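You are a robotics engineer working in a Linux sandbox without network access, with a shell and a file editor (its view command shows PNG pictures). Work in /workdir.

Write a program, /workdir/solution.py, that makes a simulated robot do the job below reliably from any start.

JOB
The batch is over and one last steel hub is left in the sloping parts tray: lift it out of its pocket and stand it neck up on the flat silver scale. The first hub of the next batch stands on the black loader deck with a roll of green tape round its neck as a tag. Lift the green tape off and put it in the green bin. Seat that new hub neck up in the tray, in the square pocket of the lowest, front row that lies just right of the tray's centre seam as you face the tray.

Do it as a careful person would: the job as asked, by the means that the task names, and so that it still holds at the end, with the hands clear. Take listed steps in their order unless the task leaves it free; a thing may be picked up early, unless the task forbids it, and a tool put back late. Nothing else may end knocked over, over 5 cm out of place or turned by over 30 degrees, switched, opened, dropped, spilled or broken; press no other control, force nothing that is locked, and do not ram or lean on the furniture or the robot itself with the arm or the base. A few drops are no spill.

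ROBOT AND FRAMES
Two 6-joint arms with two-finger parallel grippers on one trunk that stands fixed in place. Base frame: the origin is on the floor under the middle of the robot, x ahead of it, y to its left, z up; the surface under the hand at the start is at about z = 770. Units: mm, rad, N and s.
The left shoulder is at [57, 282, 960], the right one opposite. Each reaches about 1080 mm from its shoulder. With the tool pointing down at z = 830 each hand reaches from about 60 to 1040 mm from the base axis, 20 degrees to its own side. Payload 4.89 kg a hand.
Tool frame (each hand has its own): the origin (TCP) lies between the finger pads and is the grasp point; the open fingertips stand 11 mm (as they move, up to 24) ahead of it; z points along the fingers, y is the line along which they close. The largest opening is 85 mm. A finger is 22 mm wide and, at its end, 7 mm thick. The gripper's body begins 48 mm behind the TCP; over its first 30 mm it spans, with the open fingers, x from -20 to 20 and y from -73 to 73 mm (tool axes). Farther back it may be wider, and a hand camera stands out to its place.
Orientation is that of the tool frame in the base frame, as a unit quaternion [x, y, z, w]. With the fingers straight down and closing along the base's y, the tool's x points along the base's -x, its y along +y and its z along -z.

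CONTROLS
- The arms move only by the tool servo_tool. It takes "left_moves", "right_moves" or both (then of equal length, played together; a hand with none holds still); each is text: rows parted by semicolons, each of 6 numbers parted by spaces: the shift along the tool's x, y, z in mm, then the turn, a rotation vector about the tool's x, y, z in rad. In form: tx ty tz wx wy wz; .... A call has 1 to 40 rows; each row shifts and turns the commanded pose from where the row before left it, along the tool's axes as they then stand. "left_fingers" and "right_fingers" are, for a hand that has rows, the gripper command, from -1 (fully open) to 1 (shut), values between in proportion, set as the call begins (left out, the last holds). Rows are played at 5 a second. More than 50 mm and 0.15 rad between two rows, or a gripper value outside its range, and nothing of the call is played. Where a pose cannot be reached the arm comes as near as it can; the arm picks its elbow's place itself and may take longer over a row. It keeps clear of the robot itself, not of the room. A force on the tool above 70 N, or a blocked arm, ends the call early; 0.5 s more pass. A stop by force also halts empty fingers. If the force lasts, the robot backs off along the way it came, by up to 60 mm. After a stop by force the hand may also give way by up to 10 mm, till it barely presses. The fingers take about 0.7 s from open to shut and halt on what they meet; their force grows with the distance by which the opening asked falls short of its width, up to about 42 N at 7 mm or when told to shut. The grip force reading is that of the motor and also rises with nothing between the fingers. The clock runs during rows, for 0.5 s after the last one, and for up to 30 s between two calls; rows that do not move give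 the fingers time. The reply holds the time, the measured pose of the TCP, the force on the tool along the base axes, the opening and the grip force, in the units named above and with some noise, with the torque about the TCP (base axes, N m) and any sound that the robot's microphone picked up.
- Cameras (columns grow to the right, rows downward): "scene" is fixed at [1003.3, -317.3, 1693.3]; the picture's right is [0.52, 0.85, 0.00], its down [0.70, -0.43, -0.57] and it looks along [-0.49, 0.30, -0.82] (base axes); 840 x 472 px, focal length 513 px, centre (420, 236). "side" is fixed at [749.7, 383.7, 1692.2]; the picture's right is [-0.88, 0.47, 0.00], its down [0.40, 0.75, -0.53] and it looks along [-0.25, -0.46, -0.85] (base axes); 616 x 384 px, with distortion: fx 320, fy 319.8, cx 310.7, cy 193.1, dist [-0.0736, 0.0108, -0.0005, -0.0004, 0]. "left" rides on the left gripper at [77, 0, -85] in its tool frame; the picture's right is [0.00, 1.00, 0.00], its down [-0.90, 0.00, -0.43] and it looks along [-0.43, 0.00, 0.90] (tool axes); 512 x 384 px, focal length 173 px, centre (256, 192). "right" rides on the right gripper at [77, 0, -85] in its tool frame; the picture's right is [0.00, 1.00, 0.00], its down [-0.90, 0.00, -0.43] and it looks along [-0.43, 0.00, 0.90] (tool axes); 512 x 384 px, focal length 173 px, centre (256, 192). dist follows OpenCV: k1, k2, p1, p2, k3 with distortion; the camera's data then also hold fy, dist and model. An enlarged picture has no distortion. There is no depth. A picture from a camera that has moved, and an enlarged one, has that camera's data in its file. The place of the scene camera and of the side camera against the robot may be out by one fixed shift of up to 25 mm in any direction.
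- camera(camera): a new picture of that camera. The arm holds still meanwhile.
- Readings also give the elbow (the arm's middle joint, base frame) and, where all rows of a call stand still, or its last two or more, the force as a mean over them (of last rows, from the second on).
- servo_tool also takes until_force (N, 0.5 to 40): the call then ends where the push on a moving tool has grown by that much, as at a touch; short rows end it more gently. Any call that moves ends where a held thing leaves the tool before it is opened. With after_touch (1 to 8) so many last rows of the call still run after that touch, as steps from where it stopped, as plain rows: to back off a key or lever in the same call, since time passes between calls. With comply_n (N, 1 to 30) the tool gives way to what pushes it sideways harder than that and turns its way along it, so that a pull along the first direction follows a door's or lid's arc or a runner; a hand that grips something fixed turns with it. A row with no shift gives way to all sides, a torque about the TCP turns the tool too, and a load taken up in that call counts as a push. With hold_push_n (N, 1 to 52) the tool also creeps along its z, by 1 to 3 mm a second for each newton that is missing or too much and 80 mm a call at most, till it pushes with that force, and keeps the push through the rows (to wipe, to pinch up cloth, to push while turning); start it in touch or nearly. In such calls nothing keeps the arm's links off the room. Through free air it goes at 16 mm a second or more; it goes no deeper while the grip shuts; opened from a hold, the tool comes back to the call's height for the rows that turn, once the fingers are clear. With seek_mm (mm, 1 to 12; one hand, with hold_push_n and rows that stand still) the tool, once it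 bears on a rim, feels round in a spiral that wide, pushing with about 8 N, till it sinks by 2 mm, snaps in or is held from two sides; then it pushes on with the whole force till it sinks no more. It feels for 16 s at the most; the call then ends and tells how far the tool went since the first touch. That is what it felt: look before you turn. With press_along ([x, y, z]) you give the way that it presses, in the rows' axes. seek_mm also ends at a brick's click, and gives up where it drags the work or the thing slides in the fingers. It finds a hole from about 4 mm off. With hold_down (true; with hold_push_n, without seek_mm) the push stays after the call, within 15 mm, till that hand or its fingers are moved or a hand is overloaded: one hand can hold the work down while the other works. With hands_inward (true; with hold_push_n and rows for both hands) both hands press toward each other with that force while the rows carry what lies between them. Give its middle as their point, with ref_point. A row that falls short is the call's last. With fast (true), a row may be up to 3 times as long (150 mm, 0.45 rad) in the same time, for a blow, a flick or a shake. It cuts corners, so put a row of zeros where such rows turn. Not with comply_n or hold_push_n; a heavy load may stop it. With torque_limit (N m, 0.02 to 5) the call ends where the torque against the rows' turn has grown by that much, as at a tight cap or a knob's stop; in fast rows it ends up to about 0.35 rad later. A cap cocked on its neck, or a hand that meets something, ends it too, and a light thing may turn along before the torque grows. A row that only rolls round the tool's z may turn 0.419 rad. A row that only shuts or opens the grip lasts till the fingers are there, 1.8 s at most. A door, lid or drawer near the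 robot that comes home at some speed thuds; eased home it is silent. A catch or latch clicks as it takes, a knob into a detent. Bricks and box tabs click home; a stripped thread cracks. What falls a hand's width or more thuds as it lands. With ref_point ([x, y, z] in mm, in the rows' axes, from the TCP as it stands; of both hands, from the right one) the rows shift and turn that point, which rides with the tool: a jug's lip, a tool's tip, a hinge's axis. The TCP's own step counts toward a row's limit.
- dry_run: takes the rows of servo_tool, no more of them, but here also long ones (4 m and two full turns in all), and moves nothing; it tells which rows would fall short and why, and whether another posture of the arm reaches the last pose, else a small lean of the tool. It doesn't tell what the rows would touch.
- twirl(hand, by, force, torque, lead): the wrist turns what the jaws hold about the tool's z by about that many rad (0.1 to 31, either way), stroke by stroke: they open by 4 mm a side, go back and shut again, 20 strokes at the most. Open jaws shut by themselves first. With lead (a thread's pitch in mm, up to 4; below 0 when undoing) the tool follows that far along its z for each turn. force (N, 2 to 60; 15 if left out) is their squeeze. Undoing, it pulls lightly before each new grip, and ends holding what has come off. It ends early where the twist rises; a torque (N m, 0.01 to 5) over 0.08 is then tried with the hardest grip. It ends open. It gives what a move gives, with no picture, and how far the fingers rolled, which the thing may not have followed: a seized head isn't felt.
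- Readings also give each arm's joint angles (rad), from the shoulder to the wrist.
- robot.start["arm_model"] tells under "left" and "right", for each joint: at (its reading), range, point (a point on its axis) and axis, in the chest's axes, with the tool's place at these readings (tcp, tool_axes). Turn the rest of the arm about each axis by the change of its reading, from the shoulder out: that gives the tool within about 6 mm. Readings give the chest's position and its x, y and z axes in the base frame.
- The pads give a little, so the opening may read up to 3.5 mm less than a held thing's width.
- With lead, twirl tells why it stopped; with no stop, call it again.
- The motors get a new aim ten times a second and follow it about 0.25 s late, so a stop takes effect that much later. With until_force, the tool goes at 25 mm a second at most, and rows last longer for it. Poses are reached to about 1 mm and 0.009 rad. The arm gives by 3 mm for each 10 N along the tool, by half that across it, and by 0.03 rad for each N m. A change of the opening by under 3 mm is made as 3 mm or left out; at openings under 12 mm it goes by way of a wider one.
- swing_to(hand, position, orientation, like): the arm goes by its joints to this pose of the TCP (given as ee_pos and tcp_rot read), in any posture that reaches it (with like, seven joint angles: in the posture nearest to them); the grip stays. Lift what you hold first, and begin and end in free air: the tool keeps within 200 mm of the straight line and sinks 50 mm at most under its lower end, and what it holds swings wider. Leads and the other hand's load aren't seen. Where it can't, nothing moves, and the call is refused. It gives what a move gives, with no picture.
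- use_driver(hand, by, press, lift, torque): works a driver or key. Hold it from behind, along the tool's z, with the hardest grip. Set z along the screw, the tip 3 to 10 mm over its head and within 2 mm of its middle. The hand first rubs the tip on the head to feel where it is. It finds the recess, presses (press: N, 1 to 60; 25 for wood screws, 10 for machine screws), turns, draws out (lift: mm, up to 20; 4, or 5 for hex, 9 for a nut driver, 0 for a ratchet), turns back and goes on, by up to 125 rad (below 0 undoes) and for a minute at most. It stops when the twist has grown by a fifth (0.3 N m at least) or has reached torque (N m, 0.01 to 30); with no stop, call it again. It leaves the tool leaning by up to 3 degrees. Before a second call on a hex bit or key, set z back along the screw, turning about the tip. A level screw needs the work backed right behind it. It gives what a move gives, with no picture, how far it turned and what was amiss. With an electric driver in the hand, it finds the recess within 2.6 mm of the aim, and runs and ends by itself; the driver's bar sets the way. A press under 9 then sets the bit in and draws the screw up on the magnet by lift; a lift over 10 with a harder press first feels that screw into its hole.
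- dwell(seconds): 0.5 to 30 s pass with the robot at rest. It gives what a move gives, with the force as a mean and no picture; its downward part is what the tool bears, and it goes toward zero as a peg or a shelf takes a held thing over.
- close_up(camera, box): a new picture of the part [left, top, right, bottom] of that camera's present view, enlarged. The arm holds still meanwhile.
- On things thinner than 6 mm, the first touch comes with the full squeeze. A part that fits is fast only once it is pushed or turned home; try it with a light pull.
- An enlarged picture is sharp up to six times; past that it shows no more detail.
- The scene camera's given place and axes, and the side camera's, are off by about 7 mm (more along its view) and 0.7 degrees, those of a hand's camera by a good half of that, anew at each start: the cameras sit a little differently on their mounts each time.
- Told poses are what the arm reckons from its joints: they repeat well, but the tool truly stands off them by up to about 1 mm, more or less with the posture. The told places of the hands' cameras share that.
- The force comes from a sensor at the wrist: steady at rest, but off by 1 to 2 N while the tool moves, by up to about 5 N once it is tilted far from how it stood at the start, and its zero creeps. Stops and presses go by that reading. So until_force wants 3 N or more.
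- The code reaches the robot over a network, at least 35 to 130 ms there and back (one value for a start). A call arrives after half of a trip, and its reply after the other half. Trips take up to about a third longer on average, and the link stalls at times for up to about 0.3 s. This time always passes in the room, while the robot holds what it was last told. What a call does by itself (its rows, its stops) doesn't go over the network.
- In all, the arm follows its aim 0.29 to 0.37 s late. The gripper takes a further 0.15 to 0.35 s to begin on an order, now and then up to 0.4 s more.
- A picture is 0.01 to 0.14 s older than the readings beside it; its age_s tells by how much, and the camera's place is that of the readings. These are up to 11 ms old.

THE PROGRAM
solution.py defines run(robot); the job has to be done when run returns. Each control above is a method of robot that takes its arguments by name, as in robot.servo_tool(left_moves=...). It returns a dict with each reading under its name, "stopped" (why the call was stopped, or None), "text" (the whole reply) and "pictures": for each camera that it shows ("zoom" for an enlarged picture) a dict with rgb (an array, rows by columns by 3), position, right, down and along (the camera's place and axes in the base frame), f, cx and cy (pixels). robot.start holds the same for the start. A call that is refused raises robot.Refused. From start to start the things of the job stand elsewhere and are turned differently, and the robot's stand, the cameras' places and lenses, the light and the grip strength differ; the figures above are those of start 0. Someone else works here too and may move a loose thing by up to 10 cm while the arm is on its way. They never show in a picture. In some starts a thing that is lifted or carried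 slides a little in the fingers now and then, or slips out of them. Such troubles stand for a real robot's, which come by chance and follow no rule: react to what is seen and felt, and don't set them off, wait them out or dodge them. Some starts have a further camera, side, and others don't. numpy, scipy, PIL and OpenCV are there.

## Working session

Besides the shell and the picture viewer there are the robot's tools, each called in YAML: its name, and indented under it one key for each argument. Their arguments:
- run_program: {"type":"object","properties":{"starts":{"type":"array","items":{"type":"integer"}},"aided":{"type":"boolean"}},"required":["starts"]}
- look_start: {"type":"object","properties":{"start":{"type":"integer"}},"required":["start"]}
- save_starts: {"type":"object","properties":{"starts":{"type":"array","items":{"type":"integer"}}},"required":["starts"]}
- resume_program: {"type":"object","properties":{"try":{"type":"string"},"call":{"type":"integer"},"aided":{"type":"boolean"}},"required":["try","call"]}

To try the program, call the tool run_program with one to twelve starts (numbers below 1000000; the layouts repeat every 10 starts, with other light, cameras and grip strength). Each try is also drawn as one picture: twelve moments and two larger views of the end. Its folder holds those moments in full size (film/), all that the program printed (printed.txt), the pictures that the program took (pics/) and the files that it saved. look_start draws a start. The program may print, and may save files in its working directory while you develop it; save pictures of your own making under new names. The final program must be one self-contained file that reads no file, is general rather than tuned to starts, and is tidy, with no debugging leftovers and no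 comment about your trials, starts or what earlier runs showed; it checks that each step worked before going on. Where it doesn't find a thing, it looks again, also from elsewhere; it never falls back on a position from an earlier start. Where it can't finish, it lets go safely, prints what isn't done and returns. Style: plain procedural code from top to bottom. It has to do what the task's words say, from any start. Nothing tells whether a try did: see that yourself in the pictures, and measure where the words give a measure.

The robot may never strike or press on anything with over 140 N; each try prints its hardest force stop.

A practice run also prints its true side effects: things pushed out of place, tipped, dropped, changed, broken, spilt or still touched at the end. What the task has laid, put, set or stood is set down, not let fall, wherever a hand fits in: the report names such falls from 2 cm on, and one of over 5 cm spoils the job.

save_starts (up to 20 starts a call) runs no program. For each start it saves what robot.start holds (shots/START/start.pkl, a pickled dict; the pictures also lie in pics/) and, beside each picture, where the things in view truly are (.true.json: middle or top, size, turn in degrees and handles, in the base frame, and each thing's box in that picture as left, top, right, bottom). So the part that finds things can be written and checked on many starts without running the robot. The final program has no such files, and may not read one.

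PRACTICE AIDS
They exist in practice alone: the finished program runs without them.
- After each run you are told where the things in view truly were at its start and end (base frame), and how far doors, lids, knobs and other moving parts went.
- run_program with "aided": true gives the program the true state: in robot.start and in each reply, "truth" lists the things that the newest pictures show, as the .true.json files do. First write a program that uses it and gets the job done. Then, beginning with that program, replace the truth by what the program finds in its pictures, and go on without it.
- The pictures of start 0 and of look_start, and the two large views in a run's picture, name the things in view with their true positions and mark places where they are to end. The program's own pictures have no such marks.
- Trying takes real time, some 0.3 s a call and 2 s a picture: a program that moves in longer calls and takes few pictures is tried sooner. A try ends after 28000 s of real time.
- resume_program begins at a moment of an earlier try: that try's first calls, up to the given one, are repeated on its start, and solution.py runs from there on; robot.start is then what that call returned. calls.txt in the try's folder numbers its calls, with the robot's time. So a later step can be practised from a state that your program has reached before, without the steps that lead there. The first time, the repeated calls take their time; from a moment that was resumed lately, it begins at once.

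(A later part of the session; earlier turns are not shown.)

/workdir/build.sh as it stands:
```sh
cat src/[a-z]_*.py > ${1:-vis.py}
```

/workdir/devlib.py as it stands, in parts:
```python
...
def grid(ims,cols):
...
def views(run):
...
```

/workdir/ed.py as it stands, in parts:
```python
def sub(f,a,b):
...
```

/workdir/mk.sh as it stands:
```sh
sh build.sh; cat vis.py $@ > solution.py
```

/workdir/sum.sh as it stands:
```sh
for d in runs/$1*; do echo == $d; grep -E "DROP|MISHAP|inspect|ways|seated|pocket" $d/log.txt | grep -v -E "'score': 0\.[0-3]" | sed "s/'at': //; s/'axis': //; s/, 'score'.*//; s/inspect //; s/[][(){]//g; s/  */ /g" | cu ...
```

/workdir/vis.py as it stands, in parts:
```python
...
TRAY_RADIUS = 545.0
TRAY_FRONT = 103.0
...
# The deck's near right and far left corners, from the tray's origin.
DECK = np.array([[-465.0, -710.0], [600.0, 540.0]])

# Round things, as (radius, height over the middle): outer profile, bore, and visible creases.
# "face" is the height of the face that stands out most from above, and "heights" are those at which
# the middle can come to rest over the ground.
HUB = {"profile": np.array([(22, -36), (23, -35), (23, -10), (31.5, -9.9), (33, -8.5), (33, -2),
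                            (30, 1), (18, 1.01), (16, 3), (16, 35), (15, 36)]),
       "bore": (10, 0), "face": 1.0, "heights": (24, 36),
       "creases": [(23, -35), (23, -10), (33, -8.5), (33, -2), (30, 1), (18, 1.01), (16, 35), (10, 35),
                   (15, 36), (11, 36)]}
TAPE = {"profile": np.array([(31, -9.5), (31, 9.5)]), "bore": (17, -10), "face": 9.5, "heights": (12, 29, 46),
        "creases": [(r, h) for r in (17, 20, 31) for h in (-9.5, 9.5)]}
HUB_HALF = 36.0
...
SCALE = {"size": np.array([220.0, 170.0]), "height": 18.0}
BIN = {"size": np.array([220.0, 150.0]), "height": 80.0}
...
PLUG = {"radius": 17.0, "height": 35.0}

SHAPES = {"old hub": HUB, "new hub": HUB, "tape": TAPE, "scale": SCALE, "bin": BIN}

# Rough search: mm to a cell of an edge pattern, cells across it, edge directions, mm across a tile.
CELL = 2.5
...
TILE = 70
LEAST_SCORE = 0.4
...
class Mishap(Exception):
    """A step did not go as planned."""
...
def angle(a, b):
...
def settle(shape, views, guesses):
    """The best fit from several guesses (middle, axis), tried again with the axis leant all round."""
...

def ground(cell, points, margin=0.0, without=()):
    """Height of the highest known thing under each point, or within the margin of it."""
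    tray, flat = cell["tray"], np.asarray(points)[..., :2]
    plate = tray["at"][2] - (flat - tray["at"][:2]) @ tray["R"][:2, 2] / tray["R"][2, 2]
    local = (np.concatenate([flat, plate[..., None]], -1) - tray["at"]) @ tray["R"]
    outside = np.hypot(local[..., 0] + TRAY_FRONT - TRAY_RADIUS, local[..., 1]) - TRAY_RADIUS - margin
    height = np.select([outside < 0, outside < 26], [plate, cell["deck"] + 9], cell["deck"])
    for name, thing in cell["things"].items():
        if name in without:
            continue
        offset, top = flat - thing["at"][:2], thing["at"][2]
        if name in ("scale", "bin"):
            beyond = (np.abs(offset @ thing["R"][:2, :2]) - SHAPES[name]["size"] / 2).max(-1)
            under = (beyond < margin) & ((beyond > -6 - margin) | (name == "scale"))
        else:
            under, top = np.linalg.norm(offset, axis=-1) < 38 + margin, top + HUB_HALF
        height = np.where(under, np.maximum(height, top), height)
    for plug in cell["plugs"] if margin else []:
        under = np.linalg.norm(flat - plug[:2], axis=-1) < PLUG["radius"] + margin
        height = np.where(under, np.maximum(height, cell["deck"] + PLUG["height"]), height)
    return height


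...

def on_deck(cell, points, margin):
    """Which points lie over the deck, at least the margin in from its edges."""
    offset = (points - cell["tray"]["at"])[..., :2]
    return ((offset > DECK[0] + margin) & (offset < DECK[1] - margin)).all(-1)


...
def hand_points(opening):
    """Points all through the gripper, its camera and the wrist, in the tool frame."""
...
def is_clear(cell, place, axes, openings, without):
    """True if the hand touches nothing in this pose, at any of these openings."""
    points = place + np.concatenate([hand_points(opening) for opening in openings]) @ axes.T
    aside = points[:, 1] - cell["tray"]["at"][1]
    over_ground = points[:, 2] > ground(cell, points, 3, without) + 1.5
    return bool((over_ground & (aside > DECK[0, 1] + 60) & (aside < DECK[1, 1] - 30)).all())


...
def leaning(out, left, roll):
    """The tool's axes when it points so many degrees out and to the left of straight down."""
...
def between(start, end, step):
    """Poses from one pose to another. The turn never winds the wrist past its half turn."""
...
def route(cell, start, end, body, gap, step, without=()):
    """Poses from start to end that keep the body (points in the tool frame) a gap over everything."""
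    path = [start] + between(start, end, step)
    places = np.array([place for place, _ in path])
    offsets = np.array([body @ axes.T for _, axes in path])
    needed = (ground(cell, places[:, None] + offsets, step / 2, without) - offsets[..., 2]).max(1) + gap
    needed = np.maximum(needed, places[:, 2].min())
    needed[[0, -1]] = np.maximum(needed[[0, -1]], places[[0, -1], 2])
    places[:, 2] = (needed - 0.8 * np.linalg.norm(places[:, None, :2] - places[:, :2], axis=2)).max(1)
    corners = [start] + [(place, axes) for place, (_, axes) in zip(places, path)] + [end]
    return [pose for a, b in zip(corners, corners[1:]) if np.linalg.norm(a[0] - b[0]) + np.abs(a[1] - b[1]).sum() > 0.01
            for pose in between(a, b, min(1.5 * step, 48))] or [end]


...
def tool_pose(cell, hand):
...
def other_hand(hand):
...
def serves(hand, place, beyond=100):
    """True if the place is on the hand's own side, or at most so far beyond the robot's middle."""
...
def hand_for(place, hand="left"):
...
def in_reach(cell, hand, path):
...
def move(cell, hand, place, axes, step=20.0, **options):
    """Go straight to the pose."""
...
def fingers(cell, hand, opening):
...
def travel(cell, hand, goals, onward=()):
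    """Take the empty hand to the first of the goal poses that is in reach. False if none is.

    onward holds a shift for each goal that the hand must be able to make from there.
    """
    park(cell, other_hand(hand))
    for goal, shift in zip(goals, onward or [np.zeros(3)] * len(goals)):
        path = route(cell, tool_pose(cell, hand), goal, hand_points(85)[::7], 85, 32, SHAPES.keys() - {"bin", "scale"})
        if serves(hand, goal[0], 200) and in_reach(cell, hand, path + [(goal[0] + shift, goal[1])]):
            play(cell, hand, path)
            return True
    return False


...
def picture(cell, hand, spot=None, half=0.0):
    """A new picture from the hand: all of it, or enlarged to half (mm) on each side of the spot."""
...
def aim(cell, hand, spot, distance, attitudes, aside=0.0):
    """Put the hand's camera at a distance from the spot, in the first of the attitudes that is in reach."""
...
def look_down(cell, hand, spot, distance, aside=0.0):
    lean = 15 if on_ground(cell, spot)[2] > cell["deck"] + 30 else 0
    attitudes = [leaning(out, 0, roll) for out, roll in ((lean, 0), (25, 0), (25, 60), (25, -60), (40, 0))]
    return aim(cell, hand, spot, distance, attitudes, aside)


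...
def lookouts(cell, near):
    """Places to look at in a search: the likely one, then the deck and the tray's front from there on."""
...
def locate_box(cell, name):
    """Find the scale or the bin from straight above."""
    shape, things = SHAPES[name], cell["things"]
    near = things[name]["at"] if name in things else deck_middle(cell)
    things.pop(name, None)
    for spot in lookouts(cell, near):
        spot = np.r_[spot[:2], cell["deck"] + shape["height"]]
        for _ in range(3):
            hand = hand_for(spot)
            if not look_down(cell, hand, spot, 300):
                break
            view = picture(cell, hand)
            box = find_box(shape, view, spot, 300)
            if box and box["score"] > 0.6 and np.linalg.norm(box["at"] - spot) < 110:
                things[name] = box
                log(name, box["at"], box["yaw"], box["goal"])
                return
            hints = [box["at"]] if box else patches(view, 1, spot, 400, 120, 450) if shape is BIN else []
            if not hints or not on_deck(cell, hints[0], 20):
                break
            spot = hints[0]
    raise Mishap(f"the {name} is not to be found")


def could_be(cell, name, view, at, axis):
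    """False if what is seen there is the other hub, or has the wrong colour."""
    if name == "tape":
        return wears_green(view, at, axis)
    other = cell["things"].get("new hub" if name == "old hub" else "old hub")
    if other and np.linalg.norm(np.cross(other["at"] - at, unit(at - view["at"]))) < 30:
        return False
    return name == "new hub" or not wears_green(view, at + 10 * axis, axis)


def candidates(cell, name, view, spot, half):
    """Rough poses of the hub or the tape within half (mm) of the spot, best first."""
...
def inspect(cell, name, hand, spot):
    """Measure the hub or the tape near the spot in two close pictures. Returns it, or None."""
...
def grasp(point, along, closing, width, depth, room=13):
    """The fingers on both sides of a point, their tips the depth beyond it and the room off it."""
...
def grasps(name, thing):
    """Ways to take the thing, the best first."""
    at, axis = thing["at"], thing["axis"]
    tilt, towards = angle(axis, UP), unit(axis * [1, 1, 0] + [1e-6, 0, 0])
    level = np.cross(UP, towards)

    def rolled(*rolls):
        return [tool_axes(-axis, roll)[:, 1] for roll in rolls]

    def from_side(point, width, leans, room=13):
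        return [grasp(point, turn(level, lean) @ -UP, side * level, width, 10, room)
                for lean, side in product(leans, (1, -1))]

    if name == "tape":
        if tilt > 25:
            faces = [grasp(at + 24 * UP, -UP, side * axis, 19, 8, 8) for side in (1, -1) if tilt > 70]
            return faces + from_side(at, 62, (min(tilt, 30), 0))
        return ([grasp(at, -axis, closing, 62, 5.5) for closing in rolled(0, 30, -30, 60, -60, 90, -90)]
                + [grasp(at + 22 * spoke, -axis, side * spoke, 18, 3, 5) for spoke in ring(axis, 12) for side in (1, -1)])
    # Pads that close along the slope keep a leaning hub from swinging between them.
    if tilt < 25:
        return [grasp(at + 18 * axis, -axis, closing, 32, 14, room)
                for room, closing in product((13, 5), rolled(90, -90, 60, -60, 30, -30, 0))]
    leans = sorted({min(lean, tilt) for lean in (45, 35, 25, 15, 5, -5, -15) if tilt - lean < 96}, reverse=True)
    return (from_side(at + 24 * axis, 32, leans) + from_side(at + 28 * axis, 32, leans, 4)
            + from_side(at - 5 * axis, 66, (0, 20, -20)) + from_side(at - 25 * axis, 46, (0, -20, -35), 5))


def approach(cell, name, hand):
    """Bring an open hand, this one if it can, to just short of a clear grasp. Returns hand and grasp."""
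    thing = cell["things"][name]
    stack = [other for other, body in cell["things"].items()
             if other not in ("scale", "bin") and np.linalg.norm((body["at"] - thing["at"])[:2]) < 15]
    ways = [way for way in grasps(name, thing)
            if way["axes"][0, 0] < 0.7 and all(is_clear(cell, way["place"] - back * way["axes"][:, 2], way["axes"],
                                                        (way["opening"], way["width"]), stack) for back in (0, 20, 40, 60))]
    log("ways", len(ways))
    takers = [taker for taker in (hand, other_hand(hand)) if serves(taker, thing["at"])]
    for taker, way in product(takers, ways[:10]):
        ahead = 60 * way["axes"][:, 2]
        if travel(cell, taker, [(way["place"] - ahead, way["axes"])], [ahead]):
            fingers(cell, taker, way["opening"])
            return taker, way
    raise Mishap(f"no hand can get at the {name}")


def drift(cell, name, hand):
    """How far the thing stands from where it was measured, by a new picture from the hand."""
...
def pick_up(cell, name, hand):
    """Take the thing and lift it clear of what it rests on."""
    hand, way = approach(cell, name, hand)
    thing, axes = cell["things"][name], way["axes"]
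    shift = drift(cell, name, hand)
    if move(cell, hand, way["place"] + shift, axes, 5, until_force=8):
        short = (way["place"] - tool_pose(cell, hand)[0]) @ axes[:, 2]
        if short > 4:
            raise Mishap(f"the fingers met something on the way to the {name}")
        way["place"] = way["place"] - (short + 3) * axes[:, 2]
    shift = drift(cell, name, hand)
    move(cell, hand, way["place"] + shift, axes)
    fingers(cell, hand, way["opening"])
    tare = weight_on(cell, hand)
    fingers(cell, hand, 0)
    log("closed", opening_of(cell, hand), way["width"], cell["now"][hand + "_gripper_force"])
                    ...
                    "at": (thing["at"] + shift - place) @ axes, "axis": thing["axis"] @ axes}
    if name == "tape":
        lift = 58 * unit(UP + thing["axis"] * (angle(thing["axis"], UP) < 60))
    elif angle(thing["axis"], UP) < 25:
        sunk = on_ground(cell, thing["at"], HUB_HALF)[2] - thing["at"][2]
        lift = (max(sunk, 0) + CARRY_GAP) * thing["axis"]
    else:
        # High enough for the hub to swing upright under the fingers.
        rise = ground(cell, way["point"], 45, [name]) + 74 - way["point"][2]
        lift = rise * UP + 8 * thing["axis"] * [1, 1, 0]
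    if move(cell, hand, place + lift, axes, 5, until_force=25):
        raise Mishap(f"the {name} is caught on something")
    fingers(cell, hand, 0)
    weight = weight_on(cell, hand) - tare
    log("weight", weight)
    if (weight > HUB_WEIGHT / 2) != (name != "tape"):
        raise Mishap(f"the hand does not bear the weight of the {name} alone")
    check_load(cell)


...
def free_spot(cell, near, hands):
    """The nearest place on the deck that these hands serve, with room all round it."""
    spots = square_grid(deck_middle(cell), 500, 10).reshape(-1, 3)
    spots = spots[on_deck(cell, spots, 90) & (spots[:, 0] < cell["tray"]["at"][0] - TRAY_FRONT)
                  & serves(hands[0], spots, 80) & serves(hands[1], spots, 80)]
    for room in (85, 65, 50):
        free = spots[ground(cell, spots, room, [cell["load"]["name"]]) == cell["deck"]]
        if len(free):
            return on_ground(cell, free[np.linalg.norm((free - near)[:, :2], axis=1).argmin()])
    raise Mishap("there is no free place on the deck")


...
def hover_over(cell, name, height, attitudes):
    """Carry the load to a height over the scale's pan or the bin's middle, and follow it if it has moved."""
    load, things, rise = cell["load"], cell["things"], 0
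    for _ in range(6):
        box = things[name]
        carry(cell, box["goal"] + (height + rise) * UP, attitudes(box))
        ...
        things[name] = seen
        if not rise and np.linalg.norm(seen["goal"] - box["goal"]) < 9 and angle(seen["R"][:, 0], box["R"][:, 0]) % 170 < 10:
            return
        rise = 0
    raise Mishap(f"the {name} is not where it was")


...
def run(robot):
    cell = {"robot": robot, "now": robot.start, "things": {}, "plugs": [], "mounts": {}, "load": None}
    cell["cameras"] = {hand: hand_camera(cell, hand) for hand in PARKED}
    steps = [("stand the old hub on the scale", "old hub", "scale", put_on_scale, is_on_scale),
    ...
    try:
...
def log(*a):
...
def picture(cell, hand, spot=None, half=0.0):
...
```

```bash
cd /workdir && grep -E "^[0-9]+ (bin|survey|tray)" runs/015_start37/log.txt | cut -c1-220; cat > t12.py <<'E'
from devlib import *
V=views('015_start37')
sel=[v for v in V if 325<v['time']<346]
print([(round(v['time']),v['hand'],v['half']) for v in sel])
for v in sel: print(v['tool'][0], v['tool'][1][:,2], v['tool'][1][:,1])
cv2.imwrite('v/a.png',grid([cv2.resize(v['rgb'],(512,384)) for v in sel],2))
print(sel[-1]['cell']['things'])
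E
python t12.py
```

```text
31 tray [885.67 109.25 845.58] 0.1366063785125574 {'left': ([ 1.8 , -0.54, -0.68,  0.  ,  0.  ,  0.  ]), 'right': ([-3.86, -0.39, -0.54, -0.01,  0.  ,  0.  ])}
31 survey {'scale': ([557.67, 180.25, 788.08]), 'bin': ([ 653.67, -255.75,  850.08]), 'tape': ([605.96, -25.71, 818.08]), 'new hub': ([605.96, -25.71, 808.08])}
157 bin [ 685.67 -243.75  850.08] 15 [ 685.67 -243.75  850.08]
198 bin [ 685.67 -243.75  850.08] 15 [ 685.67 -243.75  850.08]
247 bin [ 685.67 -243.75  850.08] 15 [ 685.67 -243.75  850.08]
[(329, 'right', 90), (333, 'right', 90), (342, 'right', 60)]
[746.6 -38.1 935.4] [-0.  0. -1.] [ 0.  1. -0.]
[ 746.5 -209.5  934.7] [-0.  0. -1.] [-0.01  1.    0.  ]
[ 720.5 -103.4  867.3] [ 0. -0. -1.] [ 0.89 -0.46  0.  ]
{'tape': {'at': array([ 685.  , -244.15,  784.47]), 'axis': array([0., 0., 1.]), 'score': 0.6776585074008348}, 'new hub': {'at': array([ 709.15, -123.78,  804.76]), 'axis': array([-0.43, -0.83,  0.36]), 'score': 0.5734294102025578}, 'old hub': {'at': array([575.78, 180.92, 824.3 ]), 'axis': array([0., 0., 1.]), 'score': 0.6203127341324177}, 'scale': {'at': array([557.67, 180.25, 788.08]), 'R': array([[1., 0., 0.],
       [0., 1., 0.],
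       [0., 0., 1.]]), 'yaw': 0, 'score': np.float32(0.9022323), 'goal': array([575.67, 180.25, 788.08])}, 'bin': {'at': array([ 685.67, -243.75,  850.08]), 'R': array([[ 0.97, -0.26,  0.  ],
       [ 0.26,  0.97,  0.  ],
       [ 0.  ,  0.  ,  1.  ]]), 'yaw': 15, 'score': np.float32(0.9024549), 'goal': array([ 685.67, -243.75,  850.08])}}
```

View /workdir/v/a.png

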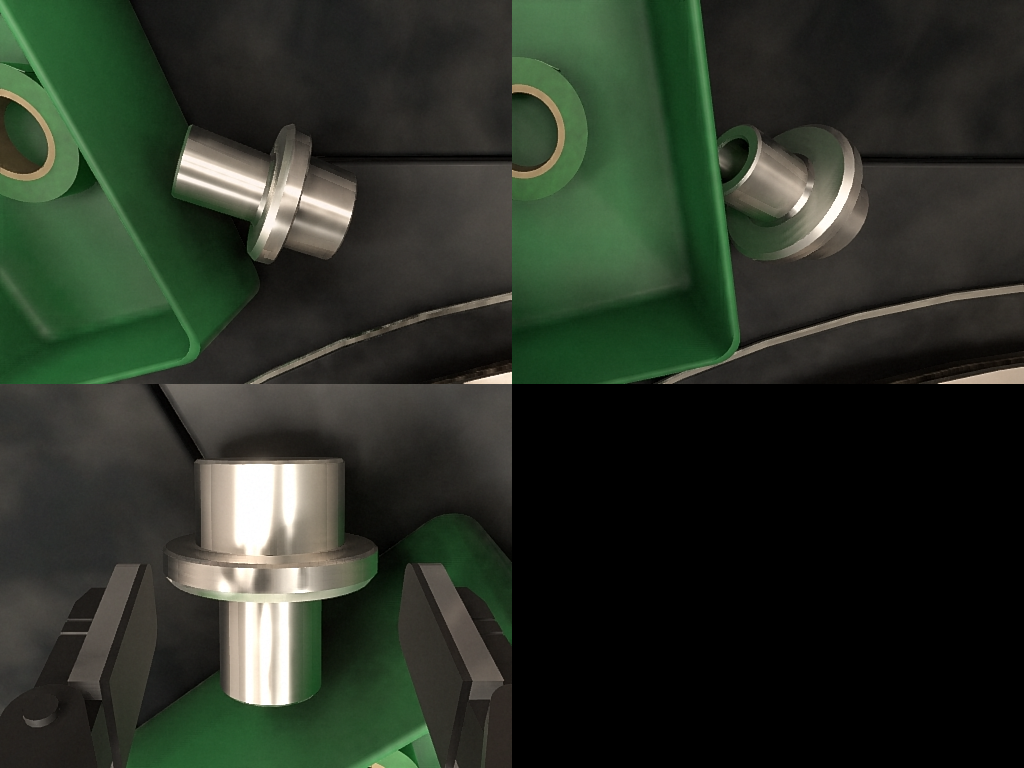

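```bash
cd /workdir && cp -r src src_bak1 && cat > e1.py <<'E'
from ed import sub
s=open('src/f_move.py').read()
a=s.index('def ground(cell'); b=s.index('def on_deck(')
s=s[:a]+'''def beyond_box(cell, name, flat):
    """How far outside the outline of the scale or the bin each place (x, y) lies."""
    box = cell["things"][name]
    return (np.abs((flat - box["at"][:2]) @ box["R"][:2, :2]) - SHAPES[name]["size"] / 2).max(-1)


def ground(cell, points, margin=0.0):
    """Height of the deck, the tray or the scale under each point, or within the margin of it."""
    tray, flat = cell["tray"], np.asarray(points)[..., :2]
    plate = tray["at"][2] - (flat - tray["at"][:2]) @ tray["R"][:2, 2] / tray["R"][2, 2]
    local = (np.concatenate([flat, plate[..., None]], -1) - tray["at"]) @ tray["R"]
    outside = np.hypot(local[..., 0] + TRAY_FRONT - TRAY_RADIUS, local[..., 1]) - TRAY_RADIUS - margin
    height = np.select([outside < 0, outside < 26], [plate, cell["deck"] + 9], cell["deck"])
    if "scale" in cell["things"]:
        under = beyond_box(cell, "scale", flat) < margin
        height = np.where(under, np.maximum(height, cell["deck"] + SCALE["height"]), height)
    return height


def on_ground(cell, points, height=0.0):
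    """The places at this height over the deck, the tray or the scale."""
    return np.concatenate([np.asarray(points)[..., :2], ground(cell, points)[..., None] + height], -1)


def skyline(cell, points, margin, without=()):
    """Height of the highest known thing within the margin of each point, leaving some things out."""
    flat, height = np.asarray(points)[..., :2], ground(cell, points, margin)
    posts = [(at, PLUG["radius"], cell["deck"] + PLUG["height"]) for at in cell["plugs"]]
    posts += [(thing["at"], 38, thing["at"][2] + HUB_HALF) for name, thing in cell["things"].items()
              if name in LOADS and name not in without]
    for at, radius, top in posts:
        under = np.linalg.norm(flat - at[:2], axis=-1) < radius + margin
        height = np.where(under, np.maximum(height, top), height)
    if "bin" in cell["things"]:
        under = np.abs(beyond_box(cell, "bin", flat) + 3) < 3 + margin
        height = np.where(under, np.maximum(height, cell["deck"] + BIN["height"]), height)
    return height


'''+s[b:]
open('src/f_move.py','w').write(s)
sub('f_move.py','''    aside = points[:, 1] - cell["tray"]["at"][1]
    over_ground = points[:, 2] > ground(cell, points, 3, without) + 1.5
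    return bool((over_ground & (aside > DECK[0, 1] + 60) & (aside < DECK[1, 1] - 30)).all())
''','''    return bool((points[:, 2] > skyline(cell, points, 5, without) + 1.5).all())


def is_off_walls(cell, place, axes):
    """True if the hand and the forearm stay off the fence, the housing and its post in this pose."""
    ahead, aside, _ = place - 200 * axes[:, 2] - cell["tray"]["at"]
    fingertips = place[1] - cell["tray"]["at"][1]
    return (DECK[0, 1] + 60 < fingertips < DECK[1, 1] - 60
            and WRIST_LIMITS["post" if ahead > -120 else "housing"] < aside < WRIST_LIMITS["fence"])
''')
sub('f_move.py','needed = (ground(cell, places[:, None] + offsets, step / 2, without)','needed = (skyline(cell, places[:, None] + offsets, step / 2, without)')
sub('f_move.py','''    return [pose for a, b in zip(corners, corners[1:]) if np.linalg.norm(a[0] - b[0]) + np.abs(a[1] - b[1]).sum() > 0.01
            for pose in between(a, b, min(1.5 * step, 48))] or [end]
''','''    legs = [(a, b) for a, b in zip(corners, corners[1:]) if np.abs(np.c_[a] - np.c_[b]).sum() > 0.01]
    return [pose for a, b in legs for pose in between(a, b, min(1.5 * step, 48))] or [end]
''')
sub('f_move.py','''        path = route(cell, tool_pose(cell, hand), goal, hand_points(85)[::7], 85, 32, SHAPES.keys() - {"bin", "scale"})
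        if serves(hand, goal[0], 200) and in_reach(cell, hand, path + [(goal[0] + shift, goal[1])]):
''','''        if not serves(hand, goal[0], 200) or not is_off_walls(cell, *goal):
            continue
        path = route(cell, tool_pose(cell, hand), goal, hand_points(85)[::7], 85, 32, LOADS)
        if in_reach(cell, hand, path + [(goal[0] + shift, goal[1])]):
''')
sub('a_head.py','''SHAPES = {"old hub": HUB, "new hub": HUB, "tape": TAPE, "scale": SCALE, "bin": BIN}
''','''SHAPES = {"old hub": HUB, "new hub": HUB, "tape": TAPE, "scale": SCALE, "bin": BIN}
LOADS = ("old hub", "new hub", "tape")
''')
sub('a_head.py','''DECK = np.array([[-465.0, -710.0], [600.0, 540.0]])
''','''DECK = np.array([[-465.0, -710.0], [600.0, 540.0]])
# How far to the left of the tray's seam a wrist may go beside each thing that walls the deck in.
WRIST_LIMITS = {"fence": 400.0, "housing": -650.0, "post": -400.0}
''')
sub('g_look.py','''    attitudes = [leaning(out, 0, roll) for out, roll in ((lean, 0), (25, 0), (25, 60), (25, -60), (40, 0))]
    return aim(cell, hand, spot, distance, attitudes, aside)
''','''    wallward = np.sign(spot[1] - cell["tray"]["at"][1])
    attitudes = [leaning(out, wallward * sideways, roll) for sideways in (0, 15, 30)
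                 for out, roll in ((lean, 0), (25, 0), (25, 60), (25, -60), (40, 0))]
    return aim(cell, hand, spot, distance, attitudes, aside)
''')
sub('g_look.py','''    """False if what is seen there is the other hub, or has the wrong colour."""
''','''    """False if what is seen there is off the deck, is the other hub, or has the wrong colour."""
    if not on_deck(cell, at, 10):
        return False
''')
sub('g_look.py','''    for spot in lookouts(cell, near):
        if not look_down(cell, hand_for(spot), spot, 340):
            continue
        view = picture(cell, hand_for(spot), spot, 175)
        fits = [settle(SHAPES[name], [view], [pose]) for pose in candidates(cell, name, view, spot, 3.5 * TILE)[:4]]
        log("lookout", name, spot, [(fit["at"], round(fit["score"], 2)) for fit in fits])
        for fit in sorted(fits, key=lambda fit: -fit["score"])[:2]:
            if fit["score"] > 0.8 * LEAST_SCORE:
                thing = inspect(cell, name, hand_for(fit["at"]), fit["at"])
                if thing:
                    return thing
    return None
''','''    tried = []
    for spot in lookouts(cell, near):
        if not look_down(cell, hand_for(spot), spot, 340):
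            continue
        view = picture(cell, hand_for(spot), spot, 175)
        poses = candidates(cell, name, view, spot, 3.5 * TILE)[:4]
        fits = sorted((settle(SHAPES[name], [view], [pose]) for pose in poses), key=lambda fit: -fit["score"])
        log("lookout", name, spot, [(fit["at"], round(fit["score"], 2)) for fit in fits])
        for fit in fits:
            is_new = all(np.linalg.norm((fit["at"] - at)[:2]) > 40 for at in tried)
            if fit["score"] > (0.7 if is_new else 1.1) * LEAST_SCORE:
                tried.append(fit["at"])
                thing = inspect(cell, name, hand_for(fit["at"]), fit["at"])
                if thing:
                    return thing
    return None
''')
sub('h_handle.py','''        return [grasp(at + 18 * axis, -axis, closing, 32, 14, room)
                for room, closing in product((13, 5), rolled(90, -90, 60, -60, 30, -30, 0))]
''','''        return ([grasp(at + 18 * axis, -axis, closing, 32, 14, room)
                 for room, closing in product((13, 5), rolled(90, -90, 60, -60, 30, -30, 0))]
                + from_side(at + 24 * axis, 32, (0, -10, -20)))
''')
sub('h_handle.py','''    stack = [other for other, body in cell["things"].items()
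             if other not in ("scale", "bin") and np.linalg.norm((body["at"] - thing["at"])[:2]) < 15]
    ways = [way for way in grasps(name, thing)
            if way["axes"][0, 0] < 0.7 and all(is_clear(cell, way["place"] - back * way["axes"][:, 2], way["axes"],
                                                        (way["opening"], way["width"]), stack) for back in (0, 20, 40, 60))]
    log("ways", len(ways))
    takers = [taker for taker in (hand, other_hand(hand)) if serves(taker, thing["at"])]
    for taker, way in product(takers, ways[:10]):
        ahead = 60 * way["axes"][:, 2]
        if travel(cell, taker, [(way["place"] - ahead, way["axes"])], [ahead]):
            fingers(cell, taker, way["opening"])
            return taker, way
''','''    stack = [other for other, body in cell["things"].items() if np.linalg.norm((body["at"] - thing["at"])[:2]) < 15]

    def is_open(way):
        place, axes, openings = way["place"], way["axes"], (way["opening"], way["width"])
        return axes[0, 0] < 0.7 and all(is_clear(cell, place - back * axes[:, 2], axes, openings, stack)
                                        for back in (0, 20, 40, 60))

    def times_failed(way):
        return sum(np.linalg.norm(way["point"] - other["point"]) < 12
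                   and np.abs(way["axes"] - other["axes"]).max() < 0.15 for other in cell["failed grasps"])

    takers = [taker for taker in (hand, other_hand(hand)) if serves(taker, thing["at"])]
    choices = product(takers, filter(is_open, grasps(name, thing)))
    for taker, way in sorted(choices, key=lambda choice: times_failed(choice[1])):
        ahead = 60 * way["axes"][:, 2]
        if travel(cell, taker, [(way["place"] - ahead, way["axes"])], [ahead]):
            log("ways", taker, way["width"], way["axes"][:, 2], way["axes"][:, 1])
            fingers(cell, taker, way["opening"])
            return taker, way
''')
sub('h_handle.py','''    shift = drift(cell, name, hand)
    if move(cell, hand, way["place"] + shift, axes, 5, until_force=8):
''','''    shift = drift(cell, name, hand)
    cell["failed grasps"].append(way)
    if move(cell, hand, way["place"] + shift, axes, 5, until_force=8):
''')
sub('h_handle.py','''        raise Mishap(f"the hand does not bear the weight of the {name} alone")
''','''        raise Mishap(f"the hand does not bear the weight of the {name} alone")
    cell["failed grasps"].clear()
''')
sub('h_handle.py','rise = ground(cell, way["point"], 45, [name])','rise = skyline(cell, way["point"], 45, [name])')
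sub('h_handle.py','free = spots[ground(cell, spots, room,','free = spots[skyline(cell, spots, room,')
sub('h_handle.py','''    spots = spots[on_deck(cell, spots, 90) & (spots[:, 0] < cell["tray"]["at"][0] - TRAY_FRONT)
                  & serves(hands[0], spots, 80) & serves(hands[1], spots, 80)]
''','''    ahead, aside, _ = (spots - cell["tray"]["at"]).T
    spots = spots[on_deck(cell, spots, 90) & (ahead < -TRAY_FRONT) & (np.abs(aside) < WRIST_LIMITS["fence"] - 100)
                  & serves(hands[0], spots, 80) & serves(hands[1], spots, 80)]
''')
sub('i_job.py','''    cell = {"robot": robot, "now": robot.start, "things": {}, "plugs": [], "mounts": {}, "load": None}
''','''    cell = {"robot": robot, "now": robot.start, "things": {}, "plugs": [], "mounts": {}, "load": None,
            "failed grasps": []}
''')
sub('i_job.py','''        if not rise and np.linalg.norm(seen["goal"] - box["goal"]) < 9 and angle(seen["R"][:, 0], box["R"][:, 0]) % 170 < 10:
            return
''','''        turned = abs((seen["yaw"] - box["yaw"] + 90) % 180 - 90)
        if not rise and np.linalg.norm(seen["goal"] - box["goal"]) < 9 and turned < 10:
            return
''')
E
python e1.py && sh build.sh && grep -n "ground(" src/*.py | grep -v on_ground; python -c "
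import numpy as np
a=(np.zeros(3),np.eye(3)); print(np.c_[a])
import vis"
```

```text
src/f_move.py:11:def ground(cell, points, margin=0.0):
src/f_move.py:26:    return np.concatenate([np.asarray(points)[..., :2], ground(cell, points)[..., None] + height], -1)
src/f_move.py:31:    flat, height = np.asarray(points)[..., :2], ground(cell, points, margin)
[[0. 1. 0. 0.]
 [0. 0. 1. 0.]
 [0. 0. 0. 1.]]
```

```bash
cd /workdir && for d in runs/015*; do echo $d; grep -h drop $d/printed.txt; done; cat > scen.txt <<'E'
{"old hub":[0.15,0,0],"tape":[0.03,0,0],"new hub":[0.5,0,0]}
{"old hub":[0.07,0,0],"tape":[0.12,0,0],"new hub":[0.7,0,0]}
{"old hub":[0.23,0,0],"tape":[0.5,0,60],"new hub":[0.82,0,0]}
{"old hub":[0.55,0,0],"tape":[0.2,0,0],"new hub":[0.95,0,0]}
E
sh mk.sh tests/drop.py
```

```text
runs/015_start30
drop old hub 0.15 0 0
drop tape 0.03 0 0
drop new hub 0.5 0 0
runs/015_start33
drop old hub 0.23 0 0
drop tape 0.5 0 60
drop new hub 0.82 0 0
runs/015_start35
drop old hub 0.55 0 0
drop tape 0.2 0 0
drop new hub 0.95 0 0
runs/015_start37
drop old hub 0.07 0 0
drop tape 0.12 0 0
drop new hub 0.7 0 0
```

run_program:
  starts: [30,37,33,35]

```text
start 30: the program ran to its end; ended at 375 s after 257 calls; force stops 0; side effects: none; picture: runs/018_start30/film.png
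truly, at the start (base frame, mm): steel hub middle [777.0, 266.0, 866.0], turned 180.0 degrees; parts scale pan top [478.0, 180.0, 788.0], turned -90.0 degrees; insulating tape middle [510.0, -30.0, 816.0], turned -90.0 degrees; green parts bin middle [572.0, -376.0, 810.0], turned -178.0 degrees; steel hub middle [510.0, -30.0, 806.0], turned -90.0 degrees; middle front tray pocket top [789.0, 54.0, 832.0], turned -46.0 degrees; parts scale middle [460.0, 180.0, 779.0], turned -90.0 degrees; red bore plug middle [430.0, 360.0, 787.0], turned -90.0 degrees; parts scale tare button middle [374.0, 125.0, 789.0], slid to -0.0 (shut 0.0, open 2.0)
truly, at the end (base frame, mm): steel hub middle [479.0, 182.0, 824.0], turned 180.0 degrees; parts scale pan top [478.0, 180.0, 788.0], turned -90.0 degrees; insulating tape middle [575.0, -376.0, 783.0], turned 106.0 degrees; green parts bin middle [572.0, -376.0, 810.0], turned -178.0 degrees; steel hub middle [781.0, 54.0, 867.0], turned -109.0 degrees; middle front tray pocket top [789.0, 54.0, 832.0], turned -46.0 degrees; red bore plug middle [430.0, 360.0, 787.0], turned -90.0 degrees; parts scale middle [460.0, 180.0, 779.0], turned -90.0 degrees; parts scale tare button middle [374.0, 125.0, 789.0], slid to -0.0 (shut 0.0, open 2.0)
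truly, parts that move: parts scale tare button slides from 0 (shut) to 2 (open) mm: -0 at the start, -0 to -0 on the way, -0 at the end
drop old hub 0.15 0 0
Starting over with the old hub: injected
drop tape 0.03 0 0
Starting over with the tape: injected
drop new hub 0.5 0 0
Starting over with the new hub: injected
The job is done.

start 37: the program ran to its end; ended at 353 s after 247 calls; force stops 0; side effects: none; picture: runs/018_start37/film.png
truly, at the start (base frame, mm): steel hub middle [877.0, 266.0, 866.0], turned 180.0 degrees; parts scale pan top [578.0, 180.0, 788.0], turned -90.0 degrees; insulating tape middle [610.0, -30.0, 816.0], turned -90.0 degrees; green parts bin middle [686.0, -244.0, 810.0], turned 105.0 degrees; steel hub middle [610.0, -30.0, 806.0], turned -90.0 degrees; middle front tray pocket top [889.0, 54.0, 832.0], turned -46.0 degrees; parts scale middle [560.0, 180.0, 779.0], turned -90.0 degrees; parts scale tare button middle [474.0, 125.0, 789.0], slid to -0.0 (shut 0.0, open 2.0); red bore plug middle [530.0, 360.0, 787.0], turned -90.0 degrees
truly, at the end (base frame, mm): steel hub middle [574.0, 181.0, 824.0], turned -179.0 degrees; parts scale pan top [578.0, 180.0, 788.0], turned -90.0 degrees; insulating tape middle [685.0, -244.0, 783.0], turned 63.0 degrees; green parts bin middle [686.0, -244.0, 810.0], turned 105.0 degrees; steel hub middle [880.0, 54.0, 867.0], turned -89.0 degrees; middle front tray pocket top [889.0, 54.0, 832.0], turned -46.0 degrees; red bore plug middle [530.0, 360.0, 787.0], turned -90.0 degrees; parts scale middle [560.0, 180.0, 779.0], turned -90.0 degrees; parts scale tare button middle [474.0, 125.0, 789.0], slid to -0.0 (shut 0.0, open 2.0)
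truly, parts that move: parts scale tare button slides from 0 (shut) to 2 (open) mm: -0 at the start, -0 to -0 on the way, -0 at the end
drop old hub 0.07 0 0
Starting over with the old hub: injected
drop tape 0.12 0 0
Starting over with the tape: injected
drop new hub 0.7 0 0
Starting over with the new hub: injected
The job is done.

start 33: the program ran to its end; ended at 382 s after 266 calls; force stops 0; side effects: none; picture: runs/018_start33/film.png
truly, at the start (base frame, mm): steel hub middle [827.0, 266.0, 866.0], turned 180.0 degrees; parts scale pan top [528.0, 180.0, 788.0], turned -90.0 degrees; insulating tape middle [560.0, -30.0, 816.0], turned -90.0 degrees; green parts bin middle [504.0, -290.0, 810.0], turned 62.0 degrees; steel hub middle [560.0, -30.0, 806.0], turned -90.0 degrees; middle front tray pocket top [839.0, 54.0, 832.0], turned -46.0 degrees; red bore plug middle [480.0, 360.0, 787.0], turned -90.0 degrees; parts scale tare button middle [424.0, 125.0, 789.0], slid to -0.0 (shut 0.0, open 2.0)
truly, at the end (base frame, mm): steel hub middle [530.0, 181.0, 824.0], turned 174.0 degrees; parts scale pan top [528.0, 180.0, 788.0], turned -90.0 degrees; insulating tape middle [504.0, -295.0, 783.0], turned -167.0 degrees; green parts bin middle [504.0, -298.0, 810.0], turned 60.0 degrees; steel hub middle [830.0, 55.0, 867.0], turned -86.0 degrees; middle front tray pocket top [839.0, 54.0, 832.0], turned -46.0 degrees; red bore plug middle [480.0, 360.0, 787.0], turned -90.0 degrees; parts scale middle [510.0, 180.0, 779.0], turned -90.0 degrees; parts scale tare button middle [424.0, 125.0, 789.0], slid to -0.0 (shut 0.0, open 2.0)
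truly, parts that move: parts scale tare button slides from 0 (shut) to 2 (open) mm: -0 at the start, -0 to -0 on the way, -0 at the end
drop old hub 0.23 0 0
Starting over with the old hub: injected
drop tape 0.5 0 60
Starting over with the tape: injected
drop new hub 0.82 0 0
Starting over with the new hub: injected
The job is done.

start 35: the program ran to its end; ended at 425 s after 279 calls; force stops 0; side effects: none; picture: runs/018_start35/film.png
truly, at the start (base frame, mm): steel hub middle [827.0, 266.0, 866.0], turned 180.0 degrees; parts scale pan top [528.0, 180.0, 788.0], turned -90.0 degrees; insulating tape middle [560.0, -30.0, 816.0], turned -90.0 degrees; green parts bin middle [572.0, -261.0, 810.0], turned 64.0 degrees; steel hub middle [560.0, -30.0, 806.0], turned -90.0 degrees; middle front tray pocket top [839.0, 54.0, 832.0], turned -46.0 degrees; red bore plug middle [480.0, 360.0, 787.0], turned -90.0 degrees
truly, at the end (base frame, mm): steel hub middle [526.0, 181.0, 824.0], turned 169.0 degrees; parts scale pan top [528.0, 180.0, 788.0], turned -90.0 degrees; insulating tape middle [572.0, -257.0, 783.0], turned 78.0 degrees; green parts bin middle [572.0, -261.0, 810.0], turned 64.0 degrees; steel hub middle [831.0, 54.0, 867.0], turned -88.0 degrees; middle front tray pocket top [839.0, 54.0, 832.0], turned -46.0 degrees; red bore plug middle [480.0, 360.0, 787.0], turned -90.0 degrees; parts scale middle [510.0, 180.0, 779.0], turned -90.0 degrees; parts scale tare button middle [424.0, 125.0, 789.0], slid to -0.0 (shut 0.0, open 2.0)
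truly, parts that move: parts scale tare button slides from 0 (shut) to 2 (open) mm: -0 at the start, -0 to -0 on the way, -0 at the end
drop old hub 0.55 0 0
Starting over with the old hub: injected
drop tape 0.2 0 0
Starting over with the tape: injected
drop new hub 0.95 0 0
Starting over with the new hub: injected
The job is done.
```

```bash
cd /workdir; sh sum.sh 018 4; cat > scen.txt <<'E'
{"old hub":[0.3,0,0],"tape":[0.3,0,0],"new hub":[0.6,0,0]}
{"old hub":[0.11,0,0],"tape":[0.06,0,0],"new hub":[0.66,0,0]}
{"old hub":[0.4,0,0],"tape":[0.4,0,0],"new hub":[0.76,0,0]}
{"old hub":[0.7,0,0],"tape":[0.16,0,0],"new hub":[0.88,0,0]}
{"old hub":[0.19,0,0],"tape":[0.55,0,0],"new hub":[0.4,0,0]}
{"old hub":[0.03,0,0],"tape":[0.25,0,0],"new hub":[0.55,0,0]}
E
```

```text
== runs/018_start30
81 DROPPED old hub 713. 251. 907.5
98 old hub left 713.59, 251. , 863.85, -0.26, 0. , 0.97
104 ways left 32 0.26 -0. -0.97 -0.97 -0. -0.26
140 old hub left 479.59, 182.01, 824.3 , 0., 0., 1.
156 tape right 510.5 , -30.13, 816.5 , -0.02, 0. , 1. 
178 DROPPED tape 513.5 -47. 887.1
220 tape right 545.75, -155.9 , 780.1 , -0.01, -0. , 1. 
224 ways right 62 -0. -0. -1. 0. 1. 0.
266 tape right 574.88, -375.75, 784.12, -0.01, 0. , 1. 
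277 new hub left 510.58, -30.1 , 806.33, 0., 0., 1.
303 DROPPED new hub 649.3 16.2 882.1
316 new hub left 625.06, 20.88, 806.45, 0., 0., 1.
322 ways left 32 -0. -0. -1. -1. 0. 0.
346 pocket 19.925374705327542 -0.5, 0.5, -4.7
359 new hub left 781.32, 54.15, 867.66, -0.26, 0. , 0.97
== runs/018_start33
80 DROPPED old hub 744.3 245. 902.6
112 old hub left 672.19, 274.21, 806.62, 0.01, 0. , 1. 
117 ways left 32 -0. -0. -1. -1. 0. 0.
152 old hub left 528.96, 181.52, 824.67, 0.01, 0. , 1. 
166 tape right 557.75, -29.92, 815.71, -0.02, 0. , 1. 
192 DROPPED tape 528.5 -168.3 886.5
223 tape left 458.49, -63.48, 780.29, -0.01, 0. , 1. 
233 ways right 62 -0. -0. -1. 0. 1. 0.
274 tape right 502.14, -295.32, 782.47, -0.04, 0.01, 1. 
285 new hub left 559.03, -29.48, 806.17, 0., 0., 1.
312 DROPPED new hub 784.9 45.3 912.2
325 new hub left 786.88, 45.49, 869.74, -0.24, 0.01, 0.97
331 ways left 32 0.24 -0.01 -0.97 -0.97 -0. -0.24
353 pocket 19.401237944478716 -0.9, 0.4, -3.8
366 new hub left 828. , 54.78, 866.92, -0.25, -0. , 0.97
== runs/018_start35
87 DROPPED old hub 643.4 215.3 870.2
103 old hub left 641.73, 222.51, 806.68, 0.02, -0. , 1. 
110 ways left 32 -0. -0. -1. -1. 0. 0.
146 old hub left 524.92, 180.71, 824.31, 0.01, -0. , 1. 
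210 tape left 559.07, -30.06, 817.34, -0.01, 0. , 1. 
239 DROPPED tape 562.3 -82.4 887.5
256 tape right 558.13, -78.38, 800.41, -0.02, -0.81, 0.59
261 ways right 62 0.01 0.5 -0.87 1. -0.02 -0. 
310 tape right 570.94, -257.24, 783.92, -0.01, -0. , 1. 
321 new hub left 558.9 , -29.87, 806.68, 0., 0., 1.
351 DROPPED new hub 813.8 53.2 923.1
365 new hub left 828.96, 57.35, 872.98, -0. , 0.24, 0.97
371 ways left 32 0. -0.24 -0.97 -1. -0. -0.
394 pocket 19.511084460132928 0.3, -0.7, -4.5
407 new hub left 829.6 , 53.02, 867.22, -0.25, 0. , 0.97
== runs/018_start37
82 DROPPED old hub 829.3 255.3 911. 
99 old hub left 834.43, 254.88, 869.21, -0.26, 0. , 0.97
104 ways left 32 0.26 -0. -0.97 -0.97 -0. -0.26
142 old hub left 574.79, 180.73, 824.14, 0., 0., 1.
158 tape right 610.16, -30.51, 816.73, -0.01, 0. , 1. 
180 DROPPED tape 621.4 -63.1 886.8
196 tape right 645.55, -135.35, 780.33, -0.01, 0.01, 1. 
200 ways right 18 -0. -0. -1. 0. 1. 0.
244 tape right 685.03, -244.42, 784.33, -0.01, 0. , 1. 
255 new hub left 610.17, -30.45, 806.15, 0., 0., 1.
283 DROPPED new hub 806.8 34.9 907.5
297 new hub left 790.75, 34.72, 857.55, -0.26, 0. , 0.97
302 ways left 32 0.26 -0. -0.97 -0.97 -0. -0.26
324 pocket 19.048305549460007 -0.4, 0.8, -6.1
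336 new hub left 879.7 , 53.59, 866.58, -0.26, -0. , 0.97
```

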